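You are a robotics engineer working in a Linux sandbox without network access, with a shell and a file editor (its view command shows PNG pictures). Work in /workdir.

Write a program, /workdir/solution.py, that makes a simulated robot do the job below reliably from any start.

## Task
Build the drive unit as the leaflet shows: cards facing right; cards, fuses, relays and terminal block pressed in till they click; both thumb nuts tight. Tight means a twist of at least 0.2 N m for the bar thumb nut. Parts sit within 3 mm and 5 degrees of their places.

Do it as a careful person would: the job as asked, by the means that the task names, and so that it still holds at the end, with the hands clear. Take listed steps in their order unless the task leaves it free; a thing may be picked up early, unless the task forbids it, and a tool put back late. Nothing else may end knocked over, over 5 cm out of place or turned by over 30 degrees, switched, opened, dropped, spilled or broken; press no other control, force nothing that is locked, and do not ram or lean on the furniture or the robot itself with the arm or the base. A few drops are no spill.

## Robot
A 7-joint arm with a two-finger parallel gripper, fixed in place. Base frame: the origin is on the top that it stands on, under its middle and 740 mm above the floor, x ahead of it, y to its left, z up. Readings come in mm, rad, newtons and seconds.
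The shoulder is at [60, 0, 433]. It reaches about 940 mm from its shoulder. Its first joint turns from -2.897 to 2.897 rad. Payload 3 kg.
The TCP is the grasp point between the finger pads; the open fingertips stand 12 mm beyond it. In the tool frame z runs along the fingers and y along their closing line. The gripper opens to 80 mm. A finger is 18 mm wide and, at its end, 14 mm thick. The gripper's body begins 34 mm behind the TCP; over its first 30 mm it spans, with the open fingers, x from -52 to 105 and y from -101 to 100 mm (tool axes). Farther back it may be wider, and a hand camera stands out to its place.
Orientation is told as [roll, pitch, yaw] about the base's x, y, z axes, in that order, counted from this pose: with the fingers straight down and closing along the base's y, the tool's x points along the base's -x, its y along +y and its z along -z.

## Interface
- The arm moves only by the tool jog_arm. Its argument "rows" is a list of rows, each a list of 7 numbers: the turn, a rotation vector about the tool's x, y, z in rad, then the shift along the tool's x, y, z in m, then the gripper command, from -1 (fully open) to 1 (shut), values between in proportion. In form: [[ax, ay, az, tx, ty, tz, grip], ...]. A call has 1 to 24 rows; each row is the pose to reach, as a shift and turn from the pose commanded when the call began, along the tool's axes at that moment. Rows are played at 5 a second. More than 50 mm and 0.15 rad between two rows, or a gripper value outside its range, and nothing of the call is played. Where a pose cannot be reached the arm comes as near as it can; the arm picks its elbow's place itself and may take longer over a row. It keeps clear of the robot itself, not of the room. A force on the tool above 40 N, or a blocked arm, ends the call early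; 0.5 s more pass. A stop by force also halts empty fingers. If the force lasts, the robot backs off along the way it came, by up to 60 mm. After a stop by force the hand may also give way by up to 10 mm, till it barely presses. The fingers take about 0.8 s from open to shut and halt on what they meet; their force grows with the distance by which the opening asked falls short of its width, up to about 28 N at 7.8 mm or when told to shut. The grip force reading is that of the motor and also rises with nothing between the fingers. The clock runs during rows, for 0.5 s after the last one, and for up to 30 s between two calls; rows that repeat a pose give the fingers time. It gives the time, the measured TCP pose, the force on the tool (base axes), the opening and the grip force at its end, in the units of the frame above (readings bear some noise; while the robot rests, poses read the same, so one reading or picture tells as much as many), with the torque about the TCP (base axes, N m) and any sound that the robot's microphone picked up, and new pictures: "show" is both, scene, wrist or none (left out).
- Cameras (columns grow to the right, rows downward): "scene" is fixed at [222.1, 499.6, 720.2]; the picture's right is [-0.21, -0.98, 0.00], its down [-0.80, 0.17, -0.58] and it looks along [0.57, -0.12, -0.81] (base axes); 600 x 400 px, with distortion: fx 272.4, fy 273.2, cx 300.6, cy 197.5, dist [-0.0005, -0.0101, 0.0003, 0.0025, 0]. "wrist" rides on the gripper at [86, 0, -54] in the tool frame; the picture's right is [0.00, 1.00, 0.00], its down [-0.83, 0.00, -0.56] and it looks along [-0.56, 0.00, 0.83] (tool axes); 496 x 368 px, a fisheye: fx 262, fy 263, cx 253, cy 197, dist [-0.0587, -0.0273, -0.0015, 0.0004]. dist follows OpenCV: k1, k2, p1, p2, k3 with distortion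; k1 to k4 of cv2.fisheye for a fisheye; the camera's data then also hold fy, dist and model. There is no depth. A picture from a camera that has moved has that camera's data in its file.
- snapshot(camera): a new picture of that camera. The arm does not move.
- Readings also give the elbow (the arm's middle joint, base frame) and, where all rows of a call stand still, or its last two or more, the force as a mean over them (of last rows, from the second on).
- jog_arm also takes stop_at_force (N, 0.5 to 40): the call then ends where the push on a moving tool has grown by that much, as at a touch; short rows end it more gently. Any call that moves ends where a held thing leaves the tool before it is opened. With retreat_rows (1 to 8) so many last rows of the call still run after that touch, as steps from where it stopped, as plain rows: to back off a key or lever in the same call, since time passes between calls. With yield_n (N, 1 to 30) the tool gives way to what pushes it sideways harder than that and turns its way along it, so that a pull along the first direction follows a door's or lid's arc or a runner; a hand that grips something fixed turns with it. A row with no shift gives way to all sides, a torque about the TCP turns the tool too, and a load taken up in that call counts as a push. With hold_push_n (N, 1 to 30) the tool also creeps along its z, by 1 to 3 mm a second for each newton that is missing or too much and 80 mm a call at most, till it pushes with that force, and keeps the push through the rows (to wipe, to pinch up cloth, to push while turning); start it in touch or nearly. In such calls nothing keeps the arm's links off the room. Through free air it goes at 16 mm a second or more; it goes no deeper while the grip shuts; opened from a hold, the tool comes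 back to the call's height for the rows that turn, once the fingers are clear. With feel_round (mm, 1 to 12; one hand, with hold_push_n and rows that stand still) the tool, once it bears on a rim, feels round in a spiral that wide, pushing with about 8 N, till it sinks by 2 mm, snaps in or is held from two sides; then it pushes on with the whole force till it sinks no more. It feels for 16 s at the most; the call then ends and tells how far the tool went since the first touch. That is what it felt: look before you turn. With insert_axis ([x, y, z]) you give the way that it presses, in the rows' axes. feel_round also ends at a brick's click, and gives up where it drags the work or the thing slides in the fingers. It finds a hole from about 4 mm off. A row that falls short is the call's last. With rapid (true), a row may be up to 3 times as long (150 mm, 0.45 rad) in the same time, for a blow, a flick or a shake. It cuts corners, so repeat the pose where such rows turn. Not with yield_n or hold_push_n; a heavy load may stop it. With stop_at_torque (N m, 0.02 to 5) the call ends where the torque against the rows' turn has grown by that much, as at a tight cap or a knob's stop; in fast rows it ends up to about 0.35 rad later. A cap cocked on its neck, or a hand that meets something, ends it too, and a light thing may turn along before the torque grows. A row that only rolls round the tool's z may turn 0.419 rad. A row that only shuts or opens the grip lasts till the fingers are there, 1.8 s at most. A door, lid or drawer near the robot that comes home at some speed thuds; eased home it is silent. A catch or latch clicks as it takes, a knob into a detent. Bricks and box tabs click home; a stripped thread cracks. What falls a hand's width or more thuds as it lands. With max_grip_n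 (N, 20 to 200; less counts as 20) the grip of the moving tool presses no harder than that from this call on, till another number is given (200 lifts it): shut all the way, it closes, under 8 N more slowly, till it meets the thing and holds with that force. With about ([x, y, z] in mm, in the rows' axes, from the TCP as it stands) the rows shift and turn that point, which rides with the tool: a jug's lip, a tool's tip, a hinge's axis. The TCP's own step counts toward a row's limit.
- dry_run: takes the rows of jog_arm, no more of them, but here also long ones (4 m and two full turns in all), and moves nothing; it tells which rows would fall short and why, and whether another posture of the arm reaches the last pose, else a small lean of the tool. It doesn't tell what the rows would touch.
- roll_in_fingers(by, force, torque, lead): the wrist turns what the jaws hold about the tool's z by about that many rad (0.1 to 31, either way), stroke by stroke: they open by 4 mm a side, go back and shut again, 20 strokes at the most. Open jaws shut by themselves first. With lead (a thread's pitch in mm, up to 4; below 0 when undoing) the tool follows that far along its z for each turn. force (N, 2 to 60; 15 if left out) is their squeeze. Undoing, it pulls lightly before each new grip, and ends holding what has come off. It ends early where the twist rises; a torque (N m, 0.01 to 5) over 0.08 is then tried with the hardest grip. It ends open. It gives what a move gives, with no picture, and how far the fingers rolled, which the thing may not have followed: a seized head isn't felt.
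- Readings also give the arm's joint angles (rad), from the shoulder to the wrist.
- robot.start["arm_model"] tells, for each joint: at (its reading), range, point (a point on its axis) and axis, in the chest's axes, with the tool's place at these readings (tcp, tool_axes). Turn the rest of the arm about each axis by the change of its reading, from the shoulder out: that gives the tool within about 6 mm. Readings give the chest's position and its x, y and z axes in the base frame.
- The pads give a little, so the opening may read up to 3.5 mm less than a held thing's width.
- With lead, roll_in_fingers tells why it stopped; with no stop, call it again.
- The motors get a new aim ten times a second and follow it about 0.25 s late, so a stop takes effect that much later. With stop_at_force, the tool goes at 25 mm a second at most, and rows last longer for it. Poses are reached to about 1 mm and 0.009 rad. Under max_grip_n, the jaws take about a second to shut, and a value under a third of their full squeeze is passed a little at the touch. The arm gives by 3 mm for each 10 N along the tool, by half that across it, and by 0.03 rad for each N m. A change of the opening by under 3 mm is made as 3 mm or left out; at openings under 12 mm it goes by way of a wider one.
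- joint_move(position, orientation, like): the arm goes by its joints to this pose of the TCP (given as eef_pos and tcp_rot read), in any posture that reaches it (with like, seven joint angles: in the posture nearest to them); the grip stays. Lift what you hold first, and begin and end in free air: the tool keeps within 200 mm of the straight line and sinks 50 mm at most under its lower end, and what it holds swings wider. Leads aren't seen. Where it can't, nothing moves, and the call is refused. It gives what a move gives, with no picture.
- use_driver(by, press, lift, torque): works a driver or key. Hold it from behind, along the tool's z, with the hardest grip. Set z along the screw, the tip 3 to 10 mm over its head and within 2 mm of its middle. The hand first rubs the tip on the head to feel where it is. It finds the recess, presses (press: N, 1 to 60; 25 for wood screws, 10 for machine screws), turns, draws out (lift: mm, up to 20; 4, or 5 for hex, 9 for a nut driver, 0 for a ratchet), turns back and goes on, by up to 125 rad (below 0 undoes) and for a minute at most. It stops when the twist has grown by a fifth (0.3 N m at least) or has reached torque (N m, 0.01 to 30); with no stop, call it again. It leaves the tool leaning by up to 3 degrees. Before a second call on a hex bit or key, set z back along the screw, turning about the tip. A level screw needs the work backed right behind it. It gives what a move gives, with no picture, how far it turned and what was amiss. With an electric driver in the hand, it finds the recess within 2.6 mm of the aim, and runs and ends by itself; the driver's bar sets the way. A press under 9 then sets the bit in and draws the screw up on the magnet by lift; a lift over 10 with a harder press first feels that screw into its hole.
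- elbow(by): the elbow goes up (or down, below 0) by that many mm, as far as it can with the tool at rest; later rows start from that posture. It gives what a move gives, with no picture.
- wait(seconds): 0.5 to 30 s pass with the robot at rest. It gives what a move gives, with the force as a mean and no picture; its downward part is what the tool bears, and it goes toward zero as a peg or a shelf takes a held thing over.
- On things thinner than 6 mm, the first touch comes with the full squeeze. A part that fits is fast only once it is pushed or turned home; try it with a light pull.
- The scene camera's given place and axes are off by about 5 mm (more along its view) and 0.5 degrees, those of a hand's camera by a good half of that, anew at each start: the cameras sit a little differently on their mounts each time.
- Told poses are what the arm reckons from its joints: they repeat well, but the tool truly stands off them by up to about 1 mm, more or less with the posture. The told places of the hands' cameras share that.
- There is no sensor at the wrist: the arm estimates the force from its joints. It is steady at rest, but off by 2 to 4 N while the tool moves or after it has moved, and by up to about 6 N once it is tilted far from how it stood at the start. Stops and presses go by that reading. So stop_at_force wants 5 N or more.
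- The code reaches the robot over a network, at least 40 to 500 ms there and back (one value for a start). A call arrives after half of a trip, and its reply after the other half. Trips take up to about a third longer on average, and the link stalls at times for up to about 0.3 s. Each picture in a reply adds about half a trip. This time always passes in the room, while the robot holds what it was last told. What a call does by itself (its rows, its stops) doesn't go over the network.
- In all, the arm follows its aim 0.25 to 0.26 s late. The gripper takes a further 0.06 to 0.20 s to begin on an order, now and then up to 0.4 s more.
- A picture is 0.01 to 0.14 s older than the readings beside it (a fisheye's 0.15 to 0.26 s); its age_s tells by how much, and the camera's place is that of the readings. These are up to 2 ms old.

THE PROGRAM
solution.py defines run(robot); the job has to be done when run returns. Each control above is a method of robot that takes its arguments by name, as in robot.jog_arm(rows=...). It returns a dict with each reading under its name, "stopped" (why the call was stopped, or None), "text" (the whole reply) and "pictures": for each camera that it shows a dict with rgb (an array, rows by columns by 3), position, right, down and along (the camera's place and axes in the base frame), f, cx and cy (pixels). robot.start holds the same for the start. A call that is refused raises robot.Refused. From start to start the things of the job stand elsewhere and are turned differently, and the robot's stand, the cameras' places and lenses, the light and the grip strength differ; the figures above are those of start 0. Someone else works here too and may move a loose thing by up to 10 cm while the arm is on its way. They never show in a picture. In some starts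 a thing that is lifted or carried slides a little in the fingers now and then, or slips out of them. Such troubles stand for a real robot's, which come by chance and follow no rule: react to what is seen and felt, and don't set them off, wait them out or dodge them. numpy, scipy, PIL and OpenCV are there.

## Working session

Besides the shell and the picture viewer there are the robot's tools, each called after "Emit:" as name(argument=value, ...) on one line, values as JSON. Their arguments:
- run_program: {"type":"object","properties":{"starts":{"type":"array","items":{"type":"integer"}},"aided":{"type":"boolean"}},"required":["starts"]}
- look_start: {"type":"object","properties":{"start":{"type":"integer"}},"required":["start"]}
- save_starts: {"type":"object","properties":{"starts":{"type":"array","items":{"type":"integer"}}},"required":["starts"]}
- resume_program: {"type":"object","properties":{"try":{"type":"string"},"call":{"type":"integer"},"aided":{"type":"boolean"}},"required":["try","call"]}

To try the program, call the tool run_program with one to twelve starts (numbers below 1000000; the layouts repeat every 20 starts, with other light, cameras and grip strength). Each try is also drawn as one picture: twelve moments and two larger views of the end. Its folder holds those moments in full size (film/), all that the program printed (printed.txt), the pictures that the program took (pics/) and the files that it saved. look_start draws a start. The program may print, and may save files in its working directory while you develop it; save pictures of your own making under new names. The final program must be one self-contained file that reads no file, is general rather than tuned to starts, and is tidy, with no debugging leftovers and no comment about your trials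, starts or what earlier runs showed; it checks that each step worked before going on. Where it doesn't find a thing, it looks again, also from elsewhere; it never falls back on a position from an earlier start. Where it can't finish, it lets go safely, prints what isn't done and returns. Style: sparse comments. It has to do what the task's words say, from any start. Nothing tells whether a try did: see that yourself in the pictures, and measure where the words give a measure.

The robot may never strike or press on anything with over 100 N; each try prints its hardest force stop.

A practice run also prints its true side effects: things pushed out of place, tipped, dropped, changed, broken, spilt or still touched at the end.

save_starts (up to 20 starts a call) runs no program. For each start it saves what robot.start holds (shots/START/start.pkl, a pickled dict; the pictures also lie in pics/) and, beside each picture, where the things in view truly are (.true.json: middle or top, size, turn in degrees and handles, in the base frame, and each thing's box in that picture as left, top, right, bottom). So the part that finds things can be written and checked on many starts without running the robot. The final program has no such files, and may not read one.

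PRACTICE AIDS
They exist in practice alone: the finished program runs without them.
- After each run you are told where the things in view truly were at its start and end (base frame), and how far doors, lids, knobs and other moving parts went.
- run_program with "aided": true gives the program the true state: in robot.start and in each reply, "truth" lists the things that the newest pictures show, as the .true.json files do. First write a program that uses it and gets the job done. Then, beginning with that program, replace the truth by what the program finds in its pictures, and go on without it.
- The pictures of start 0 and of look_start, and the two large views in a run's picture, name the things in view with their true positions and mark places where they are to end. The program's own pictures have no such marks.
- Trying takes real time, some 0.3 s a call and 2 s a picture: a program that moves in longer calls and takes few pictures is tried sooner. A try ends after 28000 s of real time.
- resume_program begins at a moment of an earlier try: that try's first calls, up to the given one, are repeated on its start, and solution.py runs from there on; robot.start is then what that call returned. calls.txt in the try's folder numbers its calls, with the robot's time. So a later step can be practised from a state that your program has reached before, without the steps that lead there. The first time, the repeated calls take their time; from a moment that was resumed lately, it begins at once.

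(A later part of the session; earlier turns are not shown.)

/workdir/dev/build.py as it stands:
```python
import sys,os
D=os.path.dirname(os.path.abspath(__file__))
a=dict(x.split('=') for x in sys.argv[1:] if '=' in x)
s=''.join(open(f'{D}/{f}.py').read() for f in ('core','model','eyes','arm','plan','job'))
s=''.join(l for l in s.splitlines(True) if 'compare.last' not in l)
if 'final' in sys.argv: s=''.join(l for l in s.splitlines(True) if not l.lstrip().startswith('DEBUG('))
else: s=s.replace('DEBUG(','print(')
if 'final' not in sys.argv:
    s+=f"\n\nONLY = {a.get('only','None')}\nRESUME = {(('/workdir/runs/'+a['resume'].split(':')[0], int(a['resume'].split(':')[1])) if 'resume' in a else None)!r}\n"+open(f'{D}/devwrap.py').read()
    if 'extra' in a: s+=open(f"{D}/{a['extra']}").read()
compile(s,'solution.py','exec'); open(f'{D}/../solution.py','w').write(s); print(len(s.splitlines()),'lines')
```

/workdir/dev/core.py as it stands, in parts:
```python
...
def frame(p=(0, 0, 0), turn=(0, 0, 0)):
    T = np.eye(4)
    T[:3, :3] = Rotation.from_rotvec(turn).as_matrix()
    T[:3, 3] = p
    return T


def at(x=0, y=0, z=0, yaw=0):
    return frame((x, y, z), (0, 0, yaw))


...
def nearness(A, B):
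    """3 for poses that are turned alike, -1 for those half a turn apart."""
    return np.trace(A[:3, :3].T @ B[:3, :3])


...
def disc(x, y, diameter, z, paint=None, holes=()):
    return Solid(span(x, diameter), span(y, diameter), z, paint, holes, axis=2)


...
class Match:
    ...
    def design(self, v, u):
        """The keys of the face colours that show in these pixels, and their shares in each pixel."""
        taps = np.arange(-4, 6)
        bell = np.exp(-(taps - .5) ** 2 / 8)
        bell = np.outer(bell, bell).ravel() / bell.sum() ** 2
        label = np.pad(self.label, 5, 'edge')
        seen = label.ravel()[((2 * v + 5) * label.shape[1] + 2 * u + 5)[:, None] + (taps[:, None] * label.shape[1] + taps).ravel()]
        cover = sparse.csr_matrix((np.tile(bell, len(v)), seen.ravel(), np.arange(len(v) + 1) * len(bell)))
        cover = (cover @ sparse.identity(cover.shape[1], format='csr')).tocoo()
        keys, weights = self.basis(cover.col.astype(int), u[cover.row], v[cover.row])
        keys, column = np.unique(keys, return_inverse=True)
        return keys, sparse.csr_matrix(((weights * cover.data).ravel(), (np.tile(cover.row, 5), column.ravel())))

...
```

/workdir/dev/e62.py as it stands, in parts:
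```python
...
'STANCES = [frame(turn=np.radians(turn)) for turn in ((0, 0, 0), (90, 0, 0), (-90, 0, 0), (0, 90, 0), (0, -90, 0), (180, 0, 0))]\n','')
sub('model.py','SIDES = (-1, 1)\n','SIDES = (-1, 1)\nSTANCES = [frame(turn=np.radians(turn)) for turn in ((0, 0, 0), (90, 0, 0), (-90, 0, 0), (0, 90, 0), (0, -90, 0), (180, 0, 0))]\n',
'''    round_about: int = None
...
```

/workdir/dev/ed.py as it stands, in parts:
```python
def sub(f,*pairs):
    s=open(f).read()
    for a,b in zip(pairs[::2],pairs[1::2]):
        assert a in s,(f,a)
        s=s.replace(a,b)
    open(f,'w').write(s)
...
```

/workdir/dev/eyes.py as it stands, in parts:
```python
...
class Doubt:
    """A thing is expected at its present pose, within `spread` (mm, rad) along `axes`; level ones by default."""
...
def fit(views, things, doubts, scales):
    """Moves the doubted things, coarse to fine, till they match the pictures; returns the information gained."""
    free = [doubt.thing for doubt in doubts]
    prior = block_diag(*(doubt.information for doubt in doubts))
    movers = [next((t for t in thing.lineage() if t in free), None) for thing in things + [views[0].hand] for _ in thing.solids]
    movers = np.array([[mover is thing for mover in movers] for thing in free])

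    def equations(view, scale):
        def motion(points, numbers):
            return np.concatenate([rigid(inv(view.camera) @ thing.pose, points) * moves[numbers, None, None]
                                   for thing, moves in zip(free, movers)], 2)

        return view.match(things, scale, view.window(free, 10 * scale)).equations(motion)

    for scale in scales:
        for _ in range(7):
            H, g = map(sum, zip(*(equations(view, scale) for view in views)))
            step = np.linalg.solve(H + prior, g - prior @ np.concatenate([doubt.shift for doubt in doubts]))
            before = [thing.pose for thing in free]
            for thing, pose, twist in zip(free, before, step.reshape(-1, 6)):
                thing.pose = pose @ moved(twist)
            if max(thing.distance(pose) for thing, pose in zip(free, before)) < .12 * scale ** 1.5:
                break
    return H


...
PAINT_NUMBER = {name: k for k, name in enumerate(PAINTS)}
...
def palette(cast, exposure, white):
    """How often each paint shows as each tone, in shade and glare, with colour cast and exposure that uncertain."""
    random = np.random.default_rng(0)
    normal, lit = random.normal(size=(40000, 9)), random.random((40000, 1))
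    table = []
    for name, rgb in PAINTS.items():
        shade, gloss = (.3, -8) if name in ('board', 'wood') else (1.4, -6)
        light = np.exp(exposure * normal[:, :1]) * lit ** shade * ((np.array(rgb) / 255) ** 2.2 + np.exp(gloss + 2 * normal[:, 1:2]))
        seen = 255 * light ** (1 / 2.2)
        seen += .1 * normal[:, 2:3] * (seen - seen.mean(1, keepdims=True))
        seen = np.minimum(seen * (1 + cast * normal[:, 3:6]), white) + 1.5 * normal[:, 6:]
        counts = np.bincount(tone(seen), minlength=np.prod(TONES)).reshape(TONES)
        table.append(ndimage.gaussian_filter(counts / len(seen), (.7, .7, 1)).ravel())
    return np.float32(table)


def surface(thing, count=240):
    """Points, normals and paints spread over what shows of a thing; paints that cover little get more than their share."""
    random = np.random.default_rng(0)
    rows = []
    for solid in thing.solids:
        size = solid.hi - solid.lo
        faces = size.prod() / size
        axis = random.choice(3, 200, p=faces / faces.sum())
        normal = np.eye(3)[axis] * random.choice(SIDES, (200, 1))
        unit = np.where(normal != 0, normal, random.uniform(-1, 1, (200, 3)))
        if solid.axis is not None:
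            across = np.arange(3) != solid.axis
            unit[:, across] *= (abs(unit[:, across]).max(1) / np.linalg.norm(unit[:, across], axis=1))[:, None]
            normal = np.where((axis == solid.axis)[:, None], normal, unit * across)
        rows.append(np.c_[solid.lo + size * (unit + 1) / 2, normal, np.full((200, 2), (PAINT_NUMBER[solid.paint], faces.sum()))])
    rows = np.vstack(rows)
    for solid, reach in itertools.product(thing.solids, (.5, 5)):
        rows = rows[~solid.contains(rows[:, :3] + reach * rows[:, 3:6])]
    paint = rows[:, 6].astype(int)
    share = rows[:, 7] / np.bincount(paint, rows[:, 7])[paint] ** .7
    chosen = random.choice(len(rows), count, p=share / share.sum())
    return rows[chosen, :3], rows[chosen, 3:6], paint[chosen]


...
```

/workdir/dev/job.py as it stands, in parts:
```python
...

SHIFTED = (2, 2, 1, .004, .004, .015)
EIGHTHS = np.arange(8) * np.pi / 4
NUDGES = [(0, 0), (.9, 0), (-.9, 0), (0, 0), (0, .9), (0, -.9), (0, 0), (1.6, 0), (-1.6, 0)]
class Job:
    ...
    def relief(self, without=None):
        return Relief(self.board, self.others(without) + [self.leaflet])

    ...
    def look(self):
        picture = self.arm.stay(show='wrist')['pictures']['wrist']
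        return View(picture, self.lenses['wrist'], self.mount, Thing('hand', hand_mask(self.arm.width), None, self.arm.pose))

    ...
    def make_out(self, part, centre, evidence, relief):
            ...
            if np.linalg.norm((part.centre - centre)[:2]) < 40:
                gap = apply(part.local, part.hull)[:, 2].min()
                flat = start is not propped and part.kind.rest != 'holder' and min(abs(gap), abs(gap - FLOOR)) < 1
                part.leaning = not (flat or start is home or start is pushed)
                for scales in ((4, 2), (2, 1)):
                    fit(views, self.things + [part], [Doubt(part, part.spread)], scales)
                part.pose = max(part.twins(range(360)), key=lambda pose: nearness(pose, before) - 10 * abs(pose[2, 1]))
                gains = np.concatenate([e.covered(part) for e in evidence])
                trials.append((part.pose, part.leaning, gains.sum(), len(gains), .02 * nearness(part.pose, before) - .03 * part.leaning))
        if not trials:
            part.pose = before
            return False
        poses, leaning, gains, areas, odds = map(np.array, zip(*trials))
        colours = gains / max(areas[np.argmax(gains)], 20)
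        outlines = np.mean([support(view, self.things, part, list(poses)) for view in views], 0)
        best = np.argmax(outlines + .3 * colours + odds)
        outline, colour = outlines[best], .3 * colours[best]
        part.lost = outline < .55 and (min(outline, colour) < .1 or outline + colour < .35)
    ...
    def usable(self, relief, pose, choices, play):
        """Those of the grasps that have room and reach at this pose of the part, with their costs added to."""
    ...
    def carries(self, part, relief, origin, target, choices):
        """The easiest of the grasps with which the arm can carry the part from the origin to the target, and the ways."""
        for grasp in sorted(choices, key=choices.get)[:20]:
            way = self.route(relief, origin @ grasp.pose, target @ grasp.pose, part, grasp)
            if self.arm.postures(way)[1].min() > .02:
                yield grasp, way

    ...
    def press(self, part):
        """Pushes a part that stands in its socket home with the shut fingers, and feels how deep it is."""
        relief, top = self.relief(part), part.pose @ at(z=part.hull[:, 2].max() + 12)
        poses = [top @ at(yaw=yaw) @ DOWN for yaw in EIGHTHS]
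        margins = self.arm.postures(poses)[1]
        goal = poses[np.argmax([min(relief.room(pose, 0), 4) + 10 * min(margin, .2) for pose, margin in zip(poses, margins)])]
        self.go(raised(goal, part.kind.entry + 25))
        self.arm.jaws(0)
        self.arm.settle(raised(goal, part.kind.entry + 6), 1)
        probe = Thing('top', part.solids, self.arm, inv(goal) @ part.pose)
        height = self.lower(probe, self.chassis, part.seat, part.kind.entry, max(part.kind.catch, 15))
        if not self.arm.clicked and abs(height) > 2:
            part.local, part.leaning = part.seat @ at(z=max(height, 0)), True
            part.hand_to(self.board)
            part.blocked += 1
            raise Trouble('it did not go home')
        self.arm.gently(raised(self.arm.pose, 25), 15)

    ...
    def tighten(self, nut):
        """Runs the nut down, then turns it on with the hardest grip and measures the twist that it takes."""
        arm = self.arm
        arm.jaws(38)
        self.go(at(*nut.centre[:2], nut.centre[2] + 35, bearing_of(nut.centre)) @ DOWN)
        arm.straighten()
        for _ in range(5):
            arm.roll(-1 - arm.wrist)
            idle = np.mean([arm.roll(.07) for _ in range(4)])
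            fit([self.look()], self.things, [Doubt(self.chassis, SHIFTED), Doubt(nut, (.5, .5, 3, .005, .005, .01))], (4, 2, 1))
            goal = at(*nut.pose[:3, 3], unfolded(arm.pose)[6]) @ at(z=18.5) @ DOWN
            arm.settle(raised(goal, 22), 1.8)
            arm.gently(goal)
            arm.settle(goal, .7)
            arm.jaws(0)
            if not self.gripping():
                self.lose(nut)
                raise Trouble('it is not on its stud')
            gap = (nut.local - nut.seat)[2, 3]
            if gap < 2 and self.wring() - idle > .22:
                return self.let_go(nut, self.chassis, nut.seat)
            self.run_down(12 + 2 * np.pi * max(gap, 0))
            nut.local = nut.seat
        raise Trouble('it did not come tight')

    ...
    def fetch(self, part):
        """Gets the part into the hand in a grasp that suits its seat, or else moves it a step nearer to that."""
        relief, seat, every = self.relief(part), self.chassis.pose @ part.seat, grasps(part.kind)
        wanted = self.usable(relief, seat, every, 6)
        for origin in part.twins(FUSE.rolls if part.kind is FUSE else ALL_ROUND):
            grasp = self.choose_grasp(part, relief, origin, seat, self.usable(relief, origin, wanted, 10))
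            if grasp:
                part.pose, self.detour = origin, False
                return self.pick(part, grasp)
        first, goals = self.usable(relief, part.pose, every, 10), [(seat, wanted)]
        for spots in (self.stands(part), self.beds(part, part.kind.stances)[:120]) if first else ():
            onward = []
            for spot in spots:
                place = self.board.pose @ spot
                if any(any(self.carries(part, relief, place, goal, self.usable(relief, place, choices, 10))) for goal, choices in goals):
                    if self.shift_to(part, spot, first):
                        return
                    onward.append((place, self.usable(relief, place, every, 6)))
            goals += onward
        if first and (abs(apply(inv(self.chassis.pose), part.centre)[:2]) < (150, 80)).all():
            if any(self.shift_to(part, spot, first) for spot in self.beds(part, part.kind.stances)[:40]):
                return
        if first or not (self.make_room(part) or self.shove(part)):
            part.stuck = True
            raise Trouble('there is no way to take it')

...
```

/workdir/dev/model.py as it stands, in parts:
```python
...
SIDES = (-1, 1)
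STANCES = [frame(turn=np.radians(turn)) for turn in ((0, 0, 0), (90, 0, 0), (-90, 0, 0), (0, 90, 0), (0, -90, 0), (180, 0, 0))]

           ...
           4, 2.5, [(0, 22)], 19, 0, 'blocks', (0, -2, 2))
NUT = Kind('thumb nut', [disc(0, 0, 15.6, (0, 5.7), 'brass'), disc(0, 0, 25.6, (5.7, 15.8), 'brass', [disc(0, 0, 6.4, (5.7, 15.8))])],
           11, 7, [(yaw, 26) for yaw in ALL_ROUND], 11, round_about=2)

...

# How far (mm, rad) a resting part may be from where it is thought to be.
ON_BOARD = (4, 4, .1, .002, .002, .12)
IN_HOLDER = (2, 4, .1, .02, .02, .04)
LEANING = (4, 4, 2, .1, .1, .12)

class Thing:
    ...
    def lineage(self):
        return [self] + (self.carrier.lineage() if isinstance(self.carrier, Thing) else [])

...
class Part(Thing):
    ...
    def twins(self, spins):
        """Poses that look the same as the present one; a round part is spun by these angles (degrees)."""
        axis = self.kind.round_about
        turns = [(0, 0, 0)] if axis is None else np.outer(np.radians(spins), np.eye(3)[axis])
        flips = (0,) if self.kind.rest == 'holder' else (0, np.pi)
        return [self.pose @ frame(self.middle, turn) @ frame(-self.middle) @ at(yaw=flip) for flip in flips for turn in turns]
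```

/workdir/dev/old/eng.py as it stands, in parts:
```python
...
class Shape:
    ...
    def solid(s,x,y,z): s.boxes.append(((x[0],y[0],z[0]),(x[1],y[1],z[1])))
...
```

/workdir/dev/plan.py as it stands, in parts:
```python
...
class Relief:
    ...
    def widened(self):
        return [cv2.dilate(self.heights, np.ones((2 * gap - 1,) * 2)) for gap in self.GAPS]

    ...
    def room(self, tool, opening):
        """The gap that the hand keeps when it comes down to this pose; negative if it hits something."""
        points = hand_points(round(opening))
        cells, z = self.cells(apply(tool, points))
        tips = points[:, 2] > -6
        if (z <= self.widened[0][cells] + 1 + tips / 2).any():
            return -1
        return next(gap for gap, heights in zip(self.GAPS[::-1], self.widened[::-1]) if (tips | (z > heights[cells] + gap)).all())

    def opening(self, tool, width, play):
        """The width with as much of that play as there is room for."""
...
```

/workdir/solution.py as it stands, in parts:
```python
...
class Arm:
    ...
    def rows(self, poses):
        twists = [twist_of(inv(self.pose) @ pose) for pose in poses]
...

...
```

```bash
cd /workdir/dev; python3 - <<'E'
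from ed import *
sub('core.py',"""        seen = label.ravel()[((2 * v + 5) * label.shape[1] + 2 * u + 5)[:, None] + (taps[:, None] * label.shape[1] + taps).ravel()]
""","""        pitch = label.shape[1]
        seen = label.ravel()[((2 * v + 5) * pitch + 2 * u + 5)[:, None] + (taps[:, None] * pitch + taps).ravel()]
""")
sub('model.py',"STANCES = [frame(turn=np.radians(turn)) for turn in ((0, 0, 0), (90, 0, 0), (-90, 0, 0), (0, 90, 0), (0, -90, 0), (180, 0, 0))]",
"STANCES = [frame(turn=np.radians((x, y, 0))) for x, y in ((0, 0), (90, 0), (-90, 0), (0, 90), (0, -90), (180, 0))]",
"""[disc(0, 0, 15.6, (0, 5.7), 'brass'), disc(0, 0, 25.6,""","""[disc(0, 0, 15.6, (0, 5.7), 'brass'),
                         disc(0, 0, 25.6,""",
"""        return [self.pose @ frame(self.middle, turn) @ frame(-self.middle) @ at(yaw=flip) for flip in flips for turn in turns]""",
"""        return [self.pose @ frame(self.middle, turn) @ frame(-self.middle) @ at(yaw=flip)
                for flip in flips for turn in turns]""")
sub('eyes.py',"""    movers = [next((t for t in thing.lineage() if t in free), None) for thing in things + [views[0].hand] for _ in thing.solids]
""","""    movers = [next((mover for mover in thing.lineage() if mover in free), None)
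              for thing in things + [views[0].hand] for _ in thing.solids]
""","""        light = np.exp(exposure * normal[:, :1]) * lit ** shade * ((np.array(rgb) / 255) ** 2.2 + np.exp(gloss + 2 * normal[:, 1:2]))
""","""        albedo = (np.array(rgb) / 255) ** 2.2 + np.exp(gloss + 2 * normal[:, 1:2])
        light = np.exp(exposure * normal[:, :1]) * lit ** shade * albedo
""","""        rows.append(np.c_[solid.lo + size * (unit + 1) / 2, normal, np.full((200, 2), (PAINT_NUMBER[solid.paint], faces.sum()))])
""","""        paint_and_area = np.full((200, 2), (PAINT_NUMBER[solid.paint], faces.sum()))
        rows.append(np.c_[solid.lo + size * (unit + 1) / 2, normal, paint_and_area])
""")
sub('plan.py',"""        return next(gap for gap, heights in zip(self.GAPS[::-1], self.widened[::-1]) if (tips | (z > heights[cells] + gap)).all())
""","""        return next(gap for gap, heights in zip(self.GAPS[::-1], self.widened[::-1])
                    if (tips | (z > heights[cells] + gap)).all())
""")
sub('job.py',"""                trials.append((part.pose, part.leaning, gains.sum(), len(gains), .02 * nearness(part.pose, before) - .03 * part.leaning))
""","""                odds = .02 * nearness(part.pose, before) - .03 * part.leaning
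                trials.append((part.pose, part.leaning, gains.sum(), len(gains), odds))
""","""        goal = poses[np.argmax([min(relief.room(pose, 0), 4) + 10 * min(margin, .2) for pose, margin in zip(poses, margins)])]
""","""        goal = poses[np.argmax([min(relief.room(pose, 0), 4) for pose in poses] + 10 * np.minimum(margins, .2))]
""","""            fit([self.look()], self.things, [Doubt(self.chassis, SHIFTED), Doubt(nut, (.5, .5, 3, .005, .005, .01))], (4, 2, 1))
""","""            fit([self.look()], self.things, [Doubt(self.chassis, SHIFTED), Doubt(nut, ON_STUD)], (4, 2, 1))
""","""                if any(any(self.carries(part, relief, place, goal, self.usable(relief, place, choices, 10))) for goal, choices in goals):
""","""                if any(any(self.carries(part, relief, place, goal, self.usable(relief, place, choices, 10)))
                       for goal, choices in goals):
""","SHIFTED = (2, 2, 1, .004, .004, .015)\n","")
sub('model.py',"""# How far (mm, rad) a resting part may be from where it is thought to be.
""","""# How far (mm, rad) a resting thing may be from where it is thought to be.
SHIFTED = (2, 2, 1, .004, .004, .015)
""","LEANING = (4","ON_STUD = (.5, .5, 3, .005, .005, .01)\nLEANING = (4")
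E
python3 build.py final; cd ..; awk 'length>120{print NR": "length}' solution.py | tr '\n' ' '; grep -n "DEBUG\|print(" solution.py; python3 -c "import solution"
```

```text
1736 lines
414: 122 513: 122 619: 123 793: 123 1072: 122 1076: 121 1085: 123 1149: 125 1184: 125 1315: 122 1592: 122 1602: 123 1603: 122 1619: 123 1699:                print(f'{part.name}: {trouble}')
1734:        print('The drive unit is built.')
1736:        print(f'Stopped, as {trouble}. Not fitted: {", ".join(part.name for part in left)}.')
```

Emit:
run_program(starts=[131,132,133,134,135,136,137,138,139,140])

```text
start 131: the program ran to its end; ended at 1202 s after 645 calls; force stops 0; side effects: none; picture: runs/035_start131/film.png
truly, at the start (base frame, mm): smoothing capacitor middle [571.0, 434.0, 32.0], turned 45.0 degrees; cooling fan middle [624.0, 487.0, 33.0], turned 45.0 degrees; card clamp bar middle [576.0, 139.0, 20.0], turned 45.0 degrees; cartridge fuse middle [705.0, 292.0, 21.0], turned 45.0 degrees; cartridge fuse middle [751.0, 338.0, 21.0], turned 45.0 degrees; brake relay middle [659.0, 331.0, 26.0], turned 45.0 degrees; brake relay middle [701.0, 373.0, 26.0], turned 45.0 degrees; terminal block middle [627.0, 391.0, 20.0], turned 45.0 degrees; processor card middle [225.0, 45.0, 44.0], turned 45.0 degrees; axis driver card middle [264.0, 84.0, 44.0], turned 45.0 degrees; axis driver card middle [301.0, 121.0, 44.0], turned 45.0 degrees; axis driver card middle [308.0, -34.0, 44.0], turned 45.0 degrees; axis driver card middle [345.0, 3.0, 44.0], turned 45.0 degrees; axis driver card middle [382.0, 40.0, 44.0], turned 45.0 degrees; bar thumb nut middle [744.0, 416.0, 16.0], turned 45.0 degrees; bar thumb nut middle [698.0, 462.0, 16.0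], turned 45.0 degrees
truly, at the end (base frame, mm): smoothing capacitor middle [525.0, 319.0, 43.0], turned 46.0 degrees; cooling fan middle [558.0, 339.0, 44.0], turned 45.0 degrees; card clamp bar middle [449.0, 212.0, 96.0], turned 45.0 degrees; cartridge fuse middle [454.0, 113.0, 28.0], turned 45.0 degrees; cartridge fuse middle [496.0, 155.0, 28.0], turned 45.0 degrees; brake relay middle [536.0, 195.0, 37.0], turned 45.0 degrees; brake relay middle [567.0, 226.0, 37.0], turned 45.0 degrees; terminal block middle [605.0, 264.0, 31.0], turned 45.0 degrees; processor card middle [401.0, 164.0, 55.0], turned 45.0 degrees; axis driver card middle [422.0, 185.0, 55.0], turned 45.0 degrees; axis driver card middle [460.0, 224.0, 55.0], turned 45.0 degrees; axis driver card middle [441.0, 205.0, 55.0], turned 45.0 degrees; axis driver card middle [479.0, 243.0, 55.0], turned 46.0 degrees; axis driver card middle [498.0, 262.0, 55.0], turned 45.0 degrees; bar thumb nut middle [381.0, 144.0, 108.0], turned 20.0 degrees; bar thumb nut middle [516.0, 280.0, 108.0], turned 20.0 degrees
The drive unit is built.

start 132: the program ran to its end; ended at 1503 s after 650 calls; force stops 0; side effects: none; picture: runs/035_start132/film.png
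truly, at the start (base frame, mm): smoothing capacitor middle [606.0, 398.0, 32.0], turned 45.0 degrees; cooling fan middle [659.0, 451.0, 33.0], turned 45.0 degrees; card clamp bar middle [611.0, 103.0, 20.0], turned 45.0 degrees; cartridge fuse middle [740.0, 257.0, 21.0], turned 45.0 degrees; cartridge fuse middle [786.0, 303.0, 21.0], turned 45.0 degrees; brake relay middle [694.0, 296.0, 26.0], turned 45.0 degrees; brake relay middle [737.0, 338.0, 26.0], turned 45.0 degrees; terminal block middle [662.0, 356.0, 20.0], turned 45.0 degrees; processor card middle [260.0, 10.0, 44.0], turned 45.0 degrees; axis driver card middle [299.0, 49.0, 44.0], turned 45.0 degrees; axis driver card middle [336.0, 86.0, 44.0], turned 45.0 degrees; axis driver card middle [344.0, -69.0, 44.0], turned 45.0 degrees; axis driver card middle [381.0, -32.0, 44.0], turned 45.0 degrees; axis driver card middle [417.0, 5.0, 44.0], turned 45.0 degrees; bar thumb nut middle [779.0, 381.0, 16.0], turned 45.0 degrees; bar thumb nut middle [733.0, 427.0, 16.0], turned 45.0 degrees
truly, at the end (base frame, mm): smoothing capacitor middle [560.0, 284.0, 43.0], turned 45.0 degrees; cooling fan middle [594.0, 304.0, 44.0], turned 45.0 degrees; card clamp bar middle [484.0, 177.0, 96.0], turned 45.0 degrees; cartridge fuse middle [489.0, 77.0, 28.0], turned 45.0 degrees; cartridge fuse middle [531.0, 119.0, 28.0], turned 45.0 degrees; brake relay middle [572.0, 159.0, 37.0], turned 45.0 degrees; brake relay middle [602.0, 191.0, 37.0], turned 45.0 degrees; terminal block middle [641.0, 229.0, 31.0], turned 45.0 degrees; processor card middle [436.0, 129.0, 55.0], turned 45.0 degrees; axis driver card middle [457.0, 151.0, 55.0], turned 45.0 degrees; axis driver card middle [496.0, 189.0, 55.0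], turned 45.0 degrees; axis driver card middle [477.0, 170.0, 56.0], turned 45.0 degrees; axis driver card middle [515.0, 208.0, 55.0], turned 45.0 degrees; axis driver card middle [534.0, 227.0, 55.0], turned 45.0 degrees; bar thumb nut middle [416.0, 110.0, 108.0], turned 19.0 degrees; bar thumb nut middle [551.0, 244.0, 108.0], turned 20.0 degrees
axis card: it slipped out of the fingers
axis card: it did not go in
The drive unit is built.

start 133: the program ran to its end; ended at 1347 s after 624 calls; force stops 0; side effects: none; picture: runs/035_start133/film.png
truly, at the start (base frame, mm): smoothing capacitor middle [571.0, 433.0, 32.0], turned 45.0 degrees; cooling fan middle [624.0, 486.0, 33.0], turned 45.0 degrees; card clamp bar middle [576.0, 139.0, 20.0], turned 45.0 degrees; cartridge fuse middle [705.0, 292.0, 21.0], turned 45.0 degrees; cartridge fuse middle [751.0, 338.0, 21.0], turned 45.0 degrees; brake relay middle [659.0, 331.0, 26.0], turned 45.0 degrees; brake relay middle [701.0, 373.0, 26.0], turned 45.0 degrees; terminal block middle [627.0, 391.0, 20.0], turned 45.0 degrees; processor card middle [225.0, 45.0, 44.0], turned 45.0 degrees; axis driver card middle [264.0, 84.0, 44.0], turned 45.0 degrees; axis driver card middle [301.0, 121.0, 44.0], turned 45.0 degrees; axis driver card middle [308.0, -34.0, 44.0], turned 45.0 degrees; axis driver card middle [345.0, 3.0, 44.0], turned 45.0 degrees; axis driver card middle [382.0, 40.0, 44.0], turned 45.0 degrees; bar thumb nut middle [744.0, 416.0, 16.0], turned 45.0 degrees; bar thumb nut middle [698.0, 462.0, 16.0], turned 45.0 degrees
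truly, at the end (base frame, mm): smoothing capacitor middle [525.0, 319.0, 43.0], turned 45.0 degrees; cooling fan middle [558.0, 339.0, 44.0], turned 45.0 degrees; card clamp bar middle [449.0, 212.0, 96.0], turned 45.0 degrees; cartridge fuse middle [454.0, 113.0, 28.0], turned 45.0 degrees; cartridge fuse middle [496.0, 155.0, 28.0], turned 45.0 degrees; brake relay middle [536.0, 195.0, 37.0], turned 45.0 degrees; brake relay middle [568.0, 226.0, 37.0], turned 45.0 degrees; terminal block middle [606.0, 264.0, 31.0], turned 45.0 degrees; processor card middle [401.0, 164.0, 55.0], turned 45.0 degrees; axis driver card middle [423.0, 185.0, 55.0], turned 45.0 degrees; axis driver card middle [461.0, 224.0, 55.0], turned 45.0 degrees; axis driver card middle [442.0, 205.0, 55.0], turned 46.0 degrees; axis driver card middle [480.0, 243.0, 55.0], turned 45.0 degrees; axis driver card middle [499.0, 262.0, 55.0], turned 45.0 degrees; bar thumb nut middle [382.0, 144.0, 108.0], turned 30.0 degrees; bar thumb nut middle [516.0, 280.0, 108.0], turned 31.0 degrees
terminal block: it did not go in
The drive unit is built.

start 134: the program ran to its end; ended at 1164 s after 612 calls; force stops 0; side effects: none; picture: runs/035_start134/film.png
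truly, at the start (base frame, mm): smoothing capacitor middle [710.0, -97.0, 32.0], turned 0.0 degrees; cooling fan middle [785.0, -97.0, 33.0], turned 0.0 degrees; card clamp bar middle [505.0, -309.0, 20.0], turned 0.0 degrees; cartridge fuse middle [705.0, -292.0, 21.0], turned 0.0 degrees; cartridge fuse middle [770.0, -292.0, 21.0], turned 0.0 degrees; brake relay middle [700.0, -232.0, 26.0], turned 0.0 degrees; brake relay middle [760.0, -232.0, 26.0], turned 0.0 degrees; terminal block middle [720.0, -167.0, 20.0], turned 0.0 degrees; processor card middle [191.0, -127.0, 44.0], turned 0.0 degrees; axis driver card middle [246.0, -127.0, 44.0], turned 0.0 degrees; axis driver card middle [298.0, -127.0, 44.0], turned 0.0 degrees; axis driver card middle [194.0, -242.0, 44.0], turned 0.0 degrees; axis driver card middle [246.0, -242.0, 44.0], turned 0.0 degrees; axis driver card middle [298.0, -242.0, 44.0], turned 0.0 degrees; bar thumb nut middle [820.0, -232.0, 16.0], turned 0.0 degrees; bar thumb nut middle [820.0, -167.0, 16.0], turned 0.0 degrees
truly, at the end (base frame, mm): smoothing capacitor middle [597.0, -146.0, 43.0], turned 0.0 degrees; cooling fan middle [635.0, -156.0, 44.0], turned -1.0 degrees; card clamp bar middle [468.0, -168.0, 96.0], turned 0.0 degrees; cartridge fuse middle [401.0, -242.0, 28.0], turned 0.0 degrees; cartridge fuse middle [461.0, -242.0, 28.0], turned 0.0 degrees; brake relay middle [517.0, -242.0, 37.0], turned 0.0 degrees; brake relay middle [561.0, -242.0, 37.0], turned 0.0 degrees; terminal block middle [615.0, -242.0, 31.0], turned 0.0 degrees; processor card middle [400.0, -168.0, 55.0], turned 0.0 degrees; axis driver card middle [431.0, -168.0, 55.0], turned 0.0 degrees; axis driver card middle [485.0, -168.0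, 55.0], turned 0.0 degrees; axis driver card middle [457.0, -168.0, 55.0], turned 0.0 degrees; axis driver card middle [512.0, -168.0, 55.0], turned 0.0 degrees; axis driver card middle [539.0, -168.0, 55.0], turned 0.0 degrees; bar thumb nut middle [372.0, -168.0, 108.0], turned -25.0 degrees; bar thumb nut middle [563.0, -168.0, 108.0], turned -24.0 degrees
The drive unit is built.

start 135: the program ran to its end; ended at 1138 s after 614 calls; force stops 0; side effects: none; picture: runs/035_start135/film.png
truly, at the start (base frame, mm): smoothing capacitor middle [710.0, -97.0, 32.0], turned 0.0 degrees; cooling fan middle [785.0, -97.0, 33.0], turned 0.0 degrees; card clamp bar middle [505.0, -309.0, 20.0], turned 0.0 degrees; cartridge fuse middle [705.0, -292.0, 21.0], turned 0.0 degrees; cartridge fuse middle [770.0, -292.0, 21.0], turned 0.0 degrees; brake relay middle [700.0, -232.0, 26.0], turned 0.0 degrees; brake relay middle [760.0, -232.0, 26.0], turned 0.0 degrees; terminal block middle [720.0, -167.0, 20.0], turned 0.0 degrees; processor card middle [191.0, -127.0, 44.0], turned 0.0 degrees; axis driver card middle [246.0, -127.0, 44.0], turned 0.0 degrees; axis driver card middle [298.0, -127.0, 44.0], turned 0.0 degrees; axis driver card middle [194.0, -242.0, 44.0], turned 0.0 degrees; axis driver card middle [246.0, -242.0, 44.0], turned 0.0 degrees; axis driver card middle [298.0, -242.0, 44.0], turned 0.0 degrees; bar thumb nut middle [820.0, -232.0, 16.0], turned 0.0 degrees; bar thumb nut middle [820.0, -167.0, 16.0], turned 0.0 degrees
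truly, at the end (base frame, mm): smoothing capacitor middle [597.0, -146.0, 43.0], turned 0.0 degrees; cooling fan middle [634.0, -156.0, 44.0], turned 0.0 degrees; card clamp bar middle [468.0, -168.0, 96.0], turned 0.0 degrees; cartridge fuse middle [401.0, -242.0, 28.0], turned 0.0 degrees; cartridge fuse middle [461.0, -242.0, 28.0], turned 0.0 degrees; brake relay middle [517.0, -242.0, 37.0], turned 1.0 degrees; brake relay middle [561.0, -242.0, 37.0], turned 1.0 degrees; terminal block middle [615.0, -242.0, 31.0], turned 0.0 degrees; processor card middle [400.0, -168.0, 55.0], turned 0.0 degrees; axis driver card middle [430.0, -168.0, 55.0], turned 0.0 degrees; axis driver card middle [484.0, -168.0, 56.0], turned 0.0 degrees; axis driver card middle [457.0, -168.0, 55.0], turned 0.0 degrees; axis driver card middle [511.0, -168.0, 55.0], turned 0.0 degrees; axis driver card middle [538.0, -168.0, 55.0], turned 0.0 degrees; bar thumb nut middle [372.0, -168.0, 108.0], turned -44.0 degrees; bar thumb nut middle [563.0, -168.0, 108.0], turned -25.0 degrees
The drive unit is built.

start 136: the program ran to its end; ended at 1205 s after 606 calls; force stops 0; side effects: none; picture: runs/035_start136/film.png
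truly, at the start (base frame, mm): smoothing capacitor middle [535.0, 469.0, 32.0], turned 45.0 degrees; cooling fan middle [588.0, 522.0, 33.0], turned 45.0 degrees; card clamp bar middle [540.0, 174.0, 20.0], turned 45.0 degrees; cartridge fuse middle [670.0, 328.0, 21.0], turned 45.0 degrees; cartridge fuse middle [716.0, 373.0, 21.0], turned 45.0 degrees; brake relay middle [624.0, 366.0, 26.0], turned 45.0 degrees; brake relay middle [666.0, 409.0, 26.0], turned 45.0 degrees; terminal block middle [592.0, 427.0, 20.0], turned 45.0 degrees; processor card middle [189.0, 81.0, 44.0], turned 45.0 degrees; axis driver card middle [229.0, 120.0, 44.0], turned 45.0 degrees; axis driver card middle [265.0, 157.0, 44.0], turned 45.0 degrees; axis driver card middle [273.0, 2.0, 44.0], turned 45.0 degrees; axis driver card middle [310.0, 38.0, 44.0], turned 45.0 degrees; axis driver card middle [347.0, 75.0, 44.0], turned 45.0 degrees; bar thumb nut middle [708.0, 451.0, 16.0], turned 45.0 degrees; bar thumb nut middle [662.0, 497.0, 16.0], turned 45.0 degrees
truly, at the end (base frame, mm): smoothing capacitor middle [490.0, 355.0, 43.0], turned 45.0 degrees; cooling fan middle [524.0, 375.0, 44.0], turned 45.0 degrees; card clamp bar middle [414.0, 248.0, 96.0], turned 45.0 degrees; cartridge fuse middle [419.0, 148.0, 28.0], turned 45.0 degrees; cartridge fuse middle [461.0, 191.0, 28.0], turned 45.0 degrees; brake relay middle [501.0, 231.0, 37.0], turned 46.0 degrees; brake relay middle [532.0, 262.0, 37.0], turned 45.0 degrees; terminal block middle [570.0, 300.0, 31.0], turned 45.0 degrees; processor card middle [366.0, 201.0, 55.0], turned 45.0 degrees; axis driver card middle [387.0, 222.0, 55.0], turned 45.0 degrees; axis driver card middle [425.0, 260.0, 55.0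], turned 45.0 degrees; axis driver card middle [406.0, 241.0, 55.0], turned 45.0 degrees; axis driver card middle [445.0, 279.0, 56.0], turned 45.0 degrees; axis driver card middle [464.0, 298.0, 55.0], turned 45.0 degrees; bar thumb nut middle [346.0, 181.0, 108.0], turned 23.0 degrees; bar thumb nut middle [481.0, 316.0, 108.0], turned 22.0 degrees
The drive unit is built.

start 137: the program ran to its end; ended at 1246 s after 664 calls; force stops 0; side effects: none; picture: runs/035_start137/film.png
truly, at the start (base frame, mm): smoothing capacitor middle [571.0, 434.0, 32.0], turned 45.0 degrees; cooling fan middle [624.0, 487.0, 33.0], turned 45.0 degrees; card clamp bar middle [576.0, 139.0, 20.0], turned 45.0 degrees; cartridge fuse middle [705.0, 292.0, 21.0], turned 45.0 degrees; cartridge fuse middle [751.0, 338.0, 21.0], turned 45.0 degrees; brake relay middle [659.0, 331.0, 26.0], turned 45.0 degrees; brake relay middle [701.0, 373.0, 26.0], turned 45.0 degrees; terminal block middle [627.0, 391.0, 20.0], turned 45.0 degrees; processor card middle [225.0, 45.0, 44.0], turned 45.0 degrees; axis driver card middle [264.0, 84.0, 44.0], turned 45.0 degrees; axis driver card middle [301.0, 121.0, 44.0], turned 45.0 degrees; axis driver card middle [308.0, -34.0, 44.0], turned 45.0 degrees; axis driver card middle [345.0, 3.0, 44.0], turned 45.0 degrees; axis driver card middle [382.0, 40.0, 44.0], turned 45.0 degrees; bar thumb nut middle [744.0, 416.0, 16.0], turned 45.0 degrees; bar thumb nut middle [698.0, 462.0, 16.0], turned 45.0 degrees
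truly, at the end (base frame, mm): smoothing capacitor middle [524.0, 319.0, 43.0], turned 45.0 degrees; cooling fan middle [558.0, 340.0, 44.0], turned 45.0 degrees; card clamp bar middle [449.0, 213.0, 96.0], turned 45.0 degrees; cartridge fuse middle [453.0, 113.0, 28.0], turned 45.0 degrees; cartridge fuse middle [496.0, 155.0, 28.0], turned 45.0 degrees; brake relay middle [536.0, 196.0, 37.0], turned 46.0 degrees; brake relay middle [567.0, 227.0, 37.0], turned 45.0 degrees; terminal block middle [605.0, 265.0, 31.0], turned 45.0 degrees; processor card middle [401.0, 165.0, 55.0], turned 45.0 degrees; axis driver card middle [422.0, 186.0, 55.0], turned 45.0 degrees; axis driver card middle [460.0, 225.0, 56.0], turned 45.0 degrees; axis driver card middle [441.0, 205.0, 55.0], turned 45.0 degrees; axis driver card middle [479.0, 244.0, 55.0], turned 45.0 degrees; axis driver card middle [498.0, 263.0, 55.0], turned 45.0 degrees; bar thumb nut middle [381.0, 145.0, 108.0], turned 23.0 degrees; bar thumb nut middle [516.0, 280.0, 108.0], turned 21.0 degrees
processor card: it did not go in
axis card: it slipped out of the fingers
The drive unit is built.

start 138: the program ran to its end; ended at 1200 s after 628 calls; force stops 0; side effects: none; picture: runs/035_start138/film.png
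truly, at the start (base frame, mm): smoothing capacitor middle [571.0, 434.0, 32.0], turned 45.0 degrees; cooling fan middle [624.0, 487.0, 33.0], turned 45.0 degrees; card clamp bar middle [576.0, 139.0, 20.0], turned 45.0 degrees; cartridge fuse middle [705.0, 292.0, 21.0], turned 45.0 degrees; cartridge fuse middle [751.0, 338.0, 21.0], turned 45.0 degrees; brake relay middle [659.0, 331.0, 26.0], turned 45.0 degrees; brake relay middle [701.0, 373.0, 26.0], turned 45.0 degrees; terminal block middle [627.0, 391.0, 20.0], turned 45.0 degrees; processor card middle [225.0, 45.0, 44.0], turned 45.0 degrees; axis driver card middle [264.0, 84.0, 44.0], turned 45.0 degrees; axis driver card middle [301.0, 121.0, 44.0], turned 45.0 degrees; axis driver card middle [308.0, -34.0, 44.0], turned 45.0 degrees; axis driver card middle [345.0, 3.0, 44.0], turned 45.0 degrees; axis driver card middle [382.0, 40.0, 44.0], turned 45.0 degrees; bar thumb nut middle [744.0, 416.0, 16.0], turned 45.0 degrees; bar thumb nut middle [698.0, 462.0, 16.0], turned 45.0 degrees
truly, at the end (base frame, mm): smoothing capacitor middle [525.0, 319.0, 43.0], turned 46.0 degrees; cooling fan middle [559.0, 340.0, 44.0], turned 45.0 degrees; card clamp bar middle [449.0, 213.0, 96.0], turned 45.0 degrees; cartridge fuse middle [454.0, 113.0, 28.0], turned 45.0 degrees; cartridge fuse middle [496.0, 155.0, 28.0], turned 45.0 degrees; brake relay middle [536.0, 195.0, 37.0], turned 45.0 degrees; brake relay middle [567.0, 226.0, 37.0], turned 45.0 degrees; terminal block middle [605.0, 264.0, 31.0], turned 45.0 degrees; processor card middle [401.0, 165.0, 55.0], turned 45.0 degrees; axis driver card middle [423.0, 186.0, 55.0], turned 45.0 degrees; axis driver card middle [461.0, 224.0, 55.0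], turned 45.0 degrees; axis driver card middle [442.0, 205.0, 56.0], turned 45.0 degrees; axis driver card middle [480.0, 243.0, 56.0], turned 45.0 degrees; axis driver card middle [499.0, 262.0, 55.0], turned 45.0 degrees; bar thumb nut middle [381.0, 145.0, 108.0], turned 20.0 degrees; bar thumb nut middle [516.0, 280.0, 108.0], turned 20.0 degrees
thumb nut: it is not where it was
The drive unit is built.

start 139: the program ran to its end; ended at 1297 s after 634 calls; force stops 0; side effects: none; picture: runs/035_start139/film.png
truly, at the start (base frame, mm): smoothing capacitor middle [571.0, 433.0, 32.0], turned 45.0 degrees; cooling fan middle [624.0, 486.0, 33.0], turned 45.0 degrees; card clamp bar middle [576.0, 139.0, 20.0], turned 45.0 degrees; cartridge fuse middle [705.0, 292.0, 21.0], turned 45.0 degrees; cartridge fuse middle [751.0, 338.0, 21.0], turned 45.0 degrees; brake relay middle [659.0, 331.0, 26.0], turned 45.0 degrees; brake relay middle [701.0, 373.0, 26.0], turned 45.0 degrees; terminal block middle [627.0, 391.0, 20.0], turned 45.0 degrees; processor card middle [225.0, 45.0, 44.0], turned 45.0 degrees; axis driver card middle [264.0, 84.0, 44.0], turned 45.0 degrees; axis driver card middle [301.0, 121.0, 44.0], turned 45.0 degrees; axis driver card middle [308.0, -34.0, 44.0], turned 45.0 degrees; axis driver card middle [345.0, 3.0, 44.0], turned 45.0 degrees; axis driver card middle [382.0, 40.0, 44.0], turned 45.0 degrees; bar thumb nut middle [744.0, 416.0, 16.0], turned 45.0 degrees; bar thumb nut middle [698.0, 462.0, 16.0], turned 45.0 degrees
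truly, at the end (base frame, mm): smoothing capacitor middle [526.0, 319.0, 43.0], turned 46.0 degrees; cooling fan middle [559.0, 339.0, 44.0], turned 45.0 degrees; card clamp bar middle [450.0, 212.0, 96.0], turned 45.0 degrees; cartridge fuse middle [454.0, 112.0, 28.0], turned 45.0 degrees; cartridge fuse middle [496.0, 155.0, 28.0], turned 45.0 degrees; brake relay middle [537.0, 195.0, 37.0], turned 45.0 degrees; brake relay middle [568.0, 226.0, 37.0], turned 45.0 degrees; terminal block middle [606.0, 264.0, 31.0], turned 45.0 degrees; processor card middle [402.0, 164.0, 55.0], turned 45.0 degrees; axis driver card middle [423.0, 186.0, 55.0], turned 45.0 degrees; axis driver card middle [461.0, 224.0, 55.0], turned 45.0 degrees; axis driver card middle [442.0, 205.0, 55.0], turned 45.0 degrees; axis driver card middle [480.0, 243.0, 55.0], turned 45.0 degrees; axis driver card middle [499.0, 262.0, 55.0], turned 45.0 degrees; bar thumb nut middle [382.0, 145.0, 108.0], turned 17.0 degrees; bar thumb nut middle [517.0, 280.0, 108.0], turned 17.0 degrees
The drive unit is built.

start 140: the program ran to its end; ended at 1280 s after 609 calls; force stops 0; side effects: none; picture: runs/035_start140/film.png
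truly, at the start (base frame, mm): smoothing capacitor middle [571.0, 434.0, 32.0], turned 45.0 degrees; cooling fan middle [624.0, 487.0, 33.0], turned 45.0 degrees; card clamp bar middle [576.0, 139.0, 20.0], turned 45.0 degrees; cartridge fuse middle [705.0, 292.0, 21.0], turned 45.0 degrees; cartridge fuse middle [751.0, 338.0, 21.0], turned 45.0 degrees; brake relay middle [659.0, 331.0, 26.0], turned 45.0 degrees; brake relay middle [701.0, 373.0, 26.0], turned 45.0 degrees; terminal block middle [627.0, 391.0, 20.0], turned 45.0 degrees; processor card middle [225.0, 45.0, 44.0], turned 45.0 degrees; axis driver card middle [264.0, 84.0, 44.0], turned 45.0 degrees; axis driver card middle [301.0, 121.0, 44.0], turned 45.0 degrees; axis driver card middle [308.0, -34.0, 44.0], turned 45.0 degrees; axis driver card middle [345.0, 3.0, 44.0], turned 45.0 degrees; axis driver card middle [382.0, 40.0, 44.0], turned 45.0 degrees; bar thumb nut middle [744.0, 416.0, 16.0], turned 45.0 degrees; bar thumb nut middle [698.0, 462.0, 16.0], turned 45.0 degrees
truly, at the end (base frame, mm): smoothing capacitor middle [525.0, 319.0, 43.0], turned 46.0 degrees; cooling fan middle [559.0, 339.0, 44.0], turned 45.0 degrees; card clamp bar middle [449.0, 212.0, 96.0], turned 45.0 degrees; cartridge fuse middle [454.0, 113.0, 28.0], turned 45.0 degrees; cartridge fuse middle [496.0, 155.0, 28.0], turned 45.0 degrees; brake relay middle [536.0, 195.0, 37.0], turned 46.0 degrees; brake relay middle [567.0, 226.0, 37.0], turned 45.0 degrees; terminal block middle [606.0, 264.0, 31.0], turned 45.0 degrees; processor card middle [401.0, 164.0, 55.0], turned 45.0 degrees; axis driver card middle [422.0, 186.0, 55.0], turned 45.0 degrees; axis driver card middle [461.0, 224.0, 55.0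], turned 45.0 degrees; axis driver card middle [442.0, 205.0, 55.0], turned 45.0 degrees; axis driver card middle [480.0, 243.0, 55.0], turned 45.0 degrees; axis driver card middle [499.0, 262.0, 55.0], turned 45.0 degrees; bar thumb nut middle [381.0, 145.0, 108.0], turned 20.0 degrees; bar thumb nut middle [516.0, 280.0, 108.0], turned 19.0 degrees
The drive unit is built.
```

```bash
cd /workdir; cp solution.py dev/old/final_035.py; tail -32 runs/035_start133/calls.txt | cut -c1-200; cd dev; python3 build.py "only=[13,14,15]"; grep -n "twist" ../runs/030_start12[235]/log.txt | awk -F: '{print $1, $3}' | awk '{a[$1]=a[$1]" "$3"/"$4} END{for(k in a) print k, a[k]}' | cut -c1-700
```

```text
593 1235.9 s jog_arm
594 1245.5 s roll_in_fingers
595 1249.3 s jog_arm
596 1258.9 s roll_in_fingers
597 1262.7 s jog_arm
598 1272.7 s roll_in_fingers
599 1276.4 s jog_arm
600 1286.0 s roll_in_fingers
601 1289.8 s jog_arm
602 1299.4 s roll_in_fingers
603 1303.1 s jog_arm
604 1319.7 s roll_in_fingers
605 1320.8 s jog_arm
606 1322.1 s jog_arm
607 1323.2 s jog_arm
608 1324.3 s jog_arm
609 1325.4 s jog_arm
610 1326.6 s jog_arm
611 1327.7 s jog_arm
612 1330.5 s jog_arm
613 1331.6 s jog_arm
614 1332.8 s jog_arm
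615 1334.5 s jog_arm
616 1336.0 s jog_arm
617 1337.1 s jog_arm
618 1338.2 s jog_arm
619 1339.5 s jog_arm
620 1340.7 s jog_arm
621 1341.8 s jog_arm
622 1343.2 s jog_arm
623 1345.1 s jog_arm
624 1347.2 s jog_arm
1837 lines
../runs/030_start125/log.txt  0.12/25.2 -0.04/24.8 0.17/24.5 0.15/24.5 0.29/24.8 0.35/24.8 0.15/25.2 0.16/24.5 0.44/24.5 0.47/24.8 0.42/25.2
../runs/030_start123/log.txt  871s/tighten.run_down -0.05/24.6 0.04/24.6 0.19/24.6 0.04/25.0 1071s/tighten.run_down -0.01/25.0 0.01/25.0 -0.03/25.0 -0.21/25.0 -0.2/24.6 -0.18/24.6 0.09/24.6 0.15/24.6 0.25/25.0
../runs/030_start122/log.txt  1040s/tighten.run_down -0.01/24.6 0.23/24.6 0.37/24.6 0.29/24.8 0.29/25.1 1274s/tighten.run_down 0.15/25.1 0.09/25.1 0.01/24.8 0.25/24.6 0.43/24.6 0.38/24.8 0.18/25.1
```

Emit:
run_program(starts=[133,135])

```text
start 133: the program crashed; ended at 36 s after 11 calls; force stops 0; side effects: none; picture: runs/036_start133/film.png
truly, at the start (base frame, mm): smoothing capacitor middle [571.0, 433.0, 32.0], turned 45.0 degrees; cooling fan middle [624.0, 486.0, 33.0], turned 45.0 degrees; card clamp bar middle [576.0, 139.0, 20.0], turned 45.0 degrees; cartridge fuse middle [705.0, 292.0, 21.0], turned 45.0 degrees; cartridge fuse middle [751.0, 338.0, 21.0], turned 45.0 degrees; brake relay middle [659.0, 331.0, 26.0], turned 45.0 degrees; brake relay middle [701.0, 373.0, 26.0], turned 45.0 degrees; terminal block middle [627.0, 391.0, 20.0], turned 45.0 degrees; processor card middle [225.0, 45.0, 44.0], turned 45.0 degrees; axis driver card middle [264.0, 84.0, 44.0], turned 45.0 degrees; axis driver card middle [301.0, 121.0, 44.0], turned 45.0 degrees; axis driver card middle [308.0, -34.0, 44.0], turned 45.0 degrees; axis driver card middle [345.0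, 3.0, 44.0], turned 45.0 degrees; axis driver card middle [382.0, 40.0, 44.0], turned 45.0 degrees; bar thumb nut middle [744.0, 416.0, 16.0], turned 45.0 degrees; bar thumb nut middle [698.0, 462.0, 16.0], turned 45.0 degrees
truly, at the end (base frame, mm): smoothing capacitor middle [571.0, 433.0, 32.0], turned 45.0 degrees; cooling fan middle [624.0, 486.0, 33.0], turned 45.0 degrees; card clamp bar middle [576.0, 139.0, 20.0], turned 45.0 degrees; cartridge fuse middle [705.0, 292.0, 21.0], turned 45.0 degrees; cartridge fuse middle [751.0, 338.0, 21.0], turned 45.0 degrees; brake relay middle [659.0, 331.0, 26.0], turned 45.0 degrees; brake relay middle [701.0, 373.0, 26.0], turned 45.0 degrees; terminal block middle [627.0, 391.0, 20.0], turned 45.0 degrees; processor card middle [225.0, 45.0, 44.0], turned 45.0 degrees; axis driver card middle [264.0, 84.0, 44.0], turned 45.0 degrees; axis driver card middle [301.0, 121.0, 44.0], turned 45.0 degrees; axis driver card middle [308.0, -34.0, 44.0], turned 45.0 degrees; axis driver card middle [345.0, 3.0, 44.0], turned 45.0 degrees; axis driver card middle [382.0, 40.0, 44.0], turned 45.0 degrees; bar thumb nut middle [744.0, 416.0, 16.0], turned 45.0 degrees; bar thumb nut middle [698.0, 462.0, 16.0], turned 45.0 degrees
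Traceback (most recent call last):
  File "solution.py", line 1836, in run
    _run(s); print(f'END real {_time.time()-s.t0:.0f}s cpu {_time.process_time():.0f}s')
    ~~~~^^^
  File "solution.py", line 1733, in run
    if part in left and job.install(part):
                        ~~~~~~~~~~~^^^^^^
  File "solution.py", line 1823, in install
    r = _install(j, part)
  File "solution.py", line 1700, in install
    fitted = self.advance(part)
  File "solution.py", line 1681, in advance
    self.withdraw(260)
    ~~~~~~~~~~~~~^^^^^
TypeError: withdraw() takes 1 positional argument but 2 were given

start 135: the program ran to its end; ended at 622 s after 246 calls; force stops 0; side effects: none; picture: runs/036_start135/film.png
truly, at the start (base frame, mm): smoothing capacitor middle [710.0, -97.0, 32.0], turned 0.0 degrees; cooling fan middle [785.0, -97.0, 33.0], turned 0.0 degrees; card clamp bar middle [505.0, -309.0, 20.0], turned 0.0 degrees; cartridge fuse middle [705.0, -292.0, 21.0], turned 0.0 degrees; cartridge fuse middle [770.0, -292.0, 21.0], turned 0.0 degrees; brake relay middle [700.0, -232.0, 26.0], turned 0.0 degrees; brake relay middle [760.0, -232.0, 26.0], turned 0.0 degrees; terminal block middle [720.0, -167.0, 20.0], turned 0.0 degrees; processor card middle [191.0, -127.0, 44.0], turned 0.0 degrees; axis driver card middle [246.0, -127.0, 44.0], turned 0.0 degrees; axis driver card middle [298.0, -127.0, 44.0], turned 0.0 degrees; axis driver card middle [194.0, -242.0, 44.0], turned 0.0 degrees; axis driver card middle [246.0, -242.0, 44.0], turned 0.0 degrees; axis driver card middle [298.0, -242.0, 44.0], turned 0.0 degrees; bar thumb nut middle [820.0, -232.0, 16.0], turned 0.0 degrees; bar thumb nut middle [820.0, -167.0, 16.0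], turned 0.0 degrees
truly, at the end (base frame, mm): smoothing capacitor middle [710.0, -97.0, 32.0], turned 0.0 degrees; cooling fan middle [785.0, -98.0, 33.0], turned 0.0 degrees; card clamp bar middle [467.0, -167.0, 96.0], turned 0.0 degrees; cartridge fuse middle [705.0, -292.0, 21.0], turned 0.0 degrees; cartridge fuse middle [770.0, -292.0, 21.0], turned 0.0 degrees; brake relay middle [700.0, -232.0, 26.0], turned 0.0 degrees; brake relay middle [760.0, -232.0, 26.0], turned 0.0 degrees; terminal block middle [720.0, -167.0, 20.0], turned 0.0 degrees; processor card middle [191.0, -127.0, 44.0], turned 0.0 degrees; axis driver card middle [246.0, -127.0, 44.0], turned 0.0 degrees; axis driver card middle [298.0, -127.0, 44.0], turned 0.0 degrees; axis driver card middle [194.0, -242.0, 44.0], turned 0.0 degrees; axis driver card middle [246.0, -242.0, 44.0], turned 0.0 degrees; axis driver card middle [298.0, -242.0, 44.0], turned 0.0 degrees; bar thumb nut middle [371.0, -168.0, 108.0], turned -23.0 degrees; bar thumb nut middle [562.0, -168.0, 108.0], turned -25.0 degrees
[246] The drive unit is built.
[246] END real 808s cpu 36s
```

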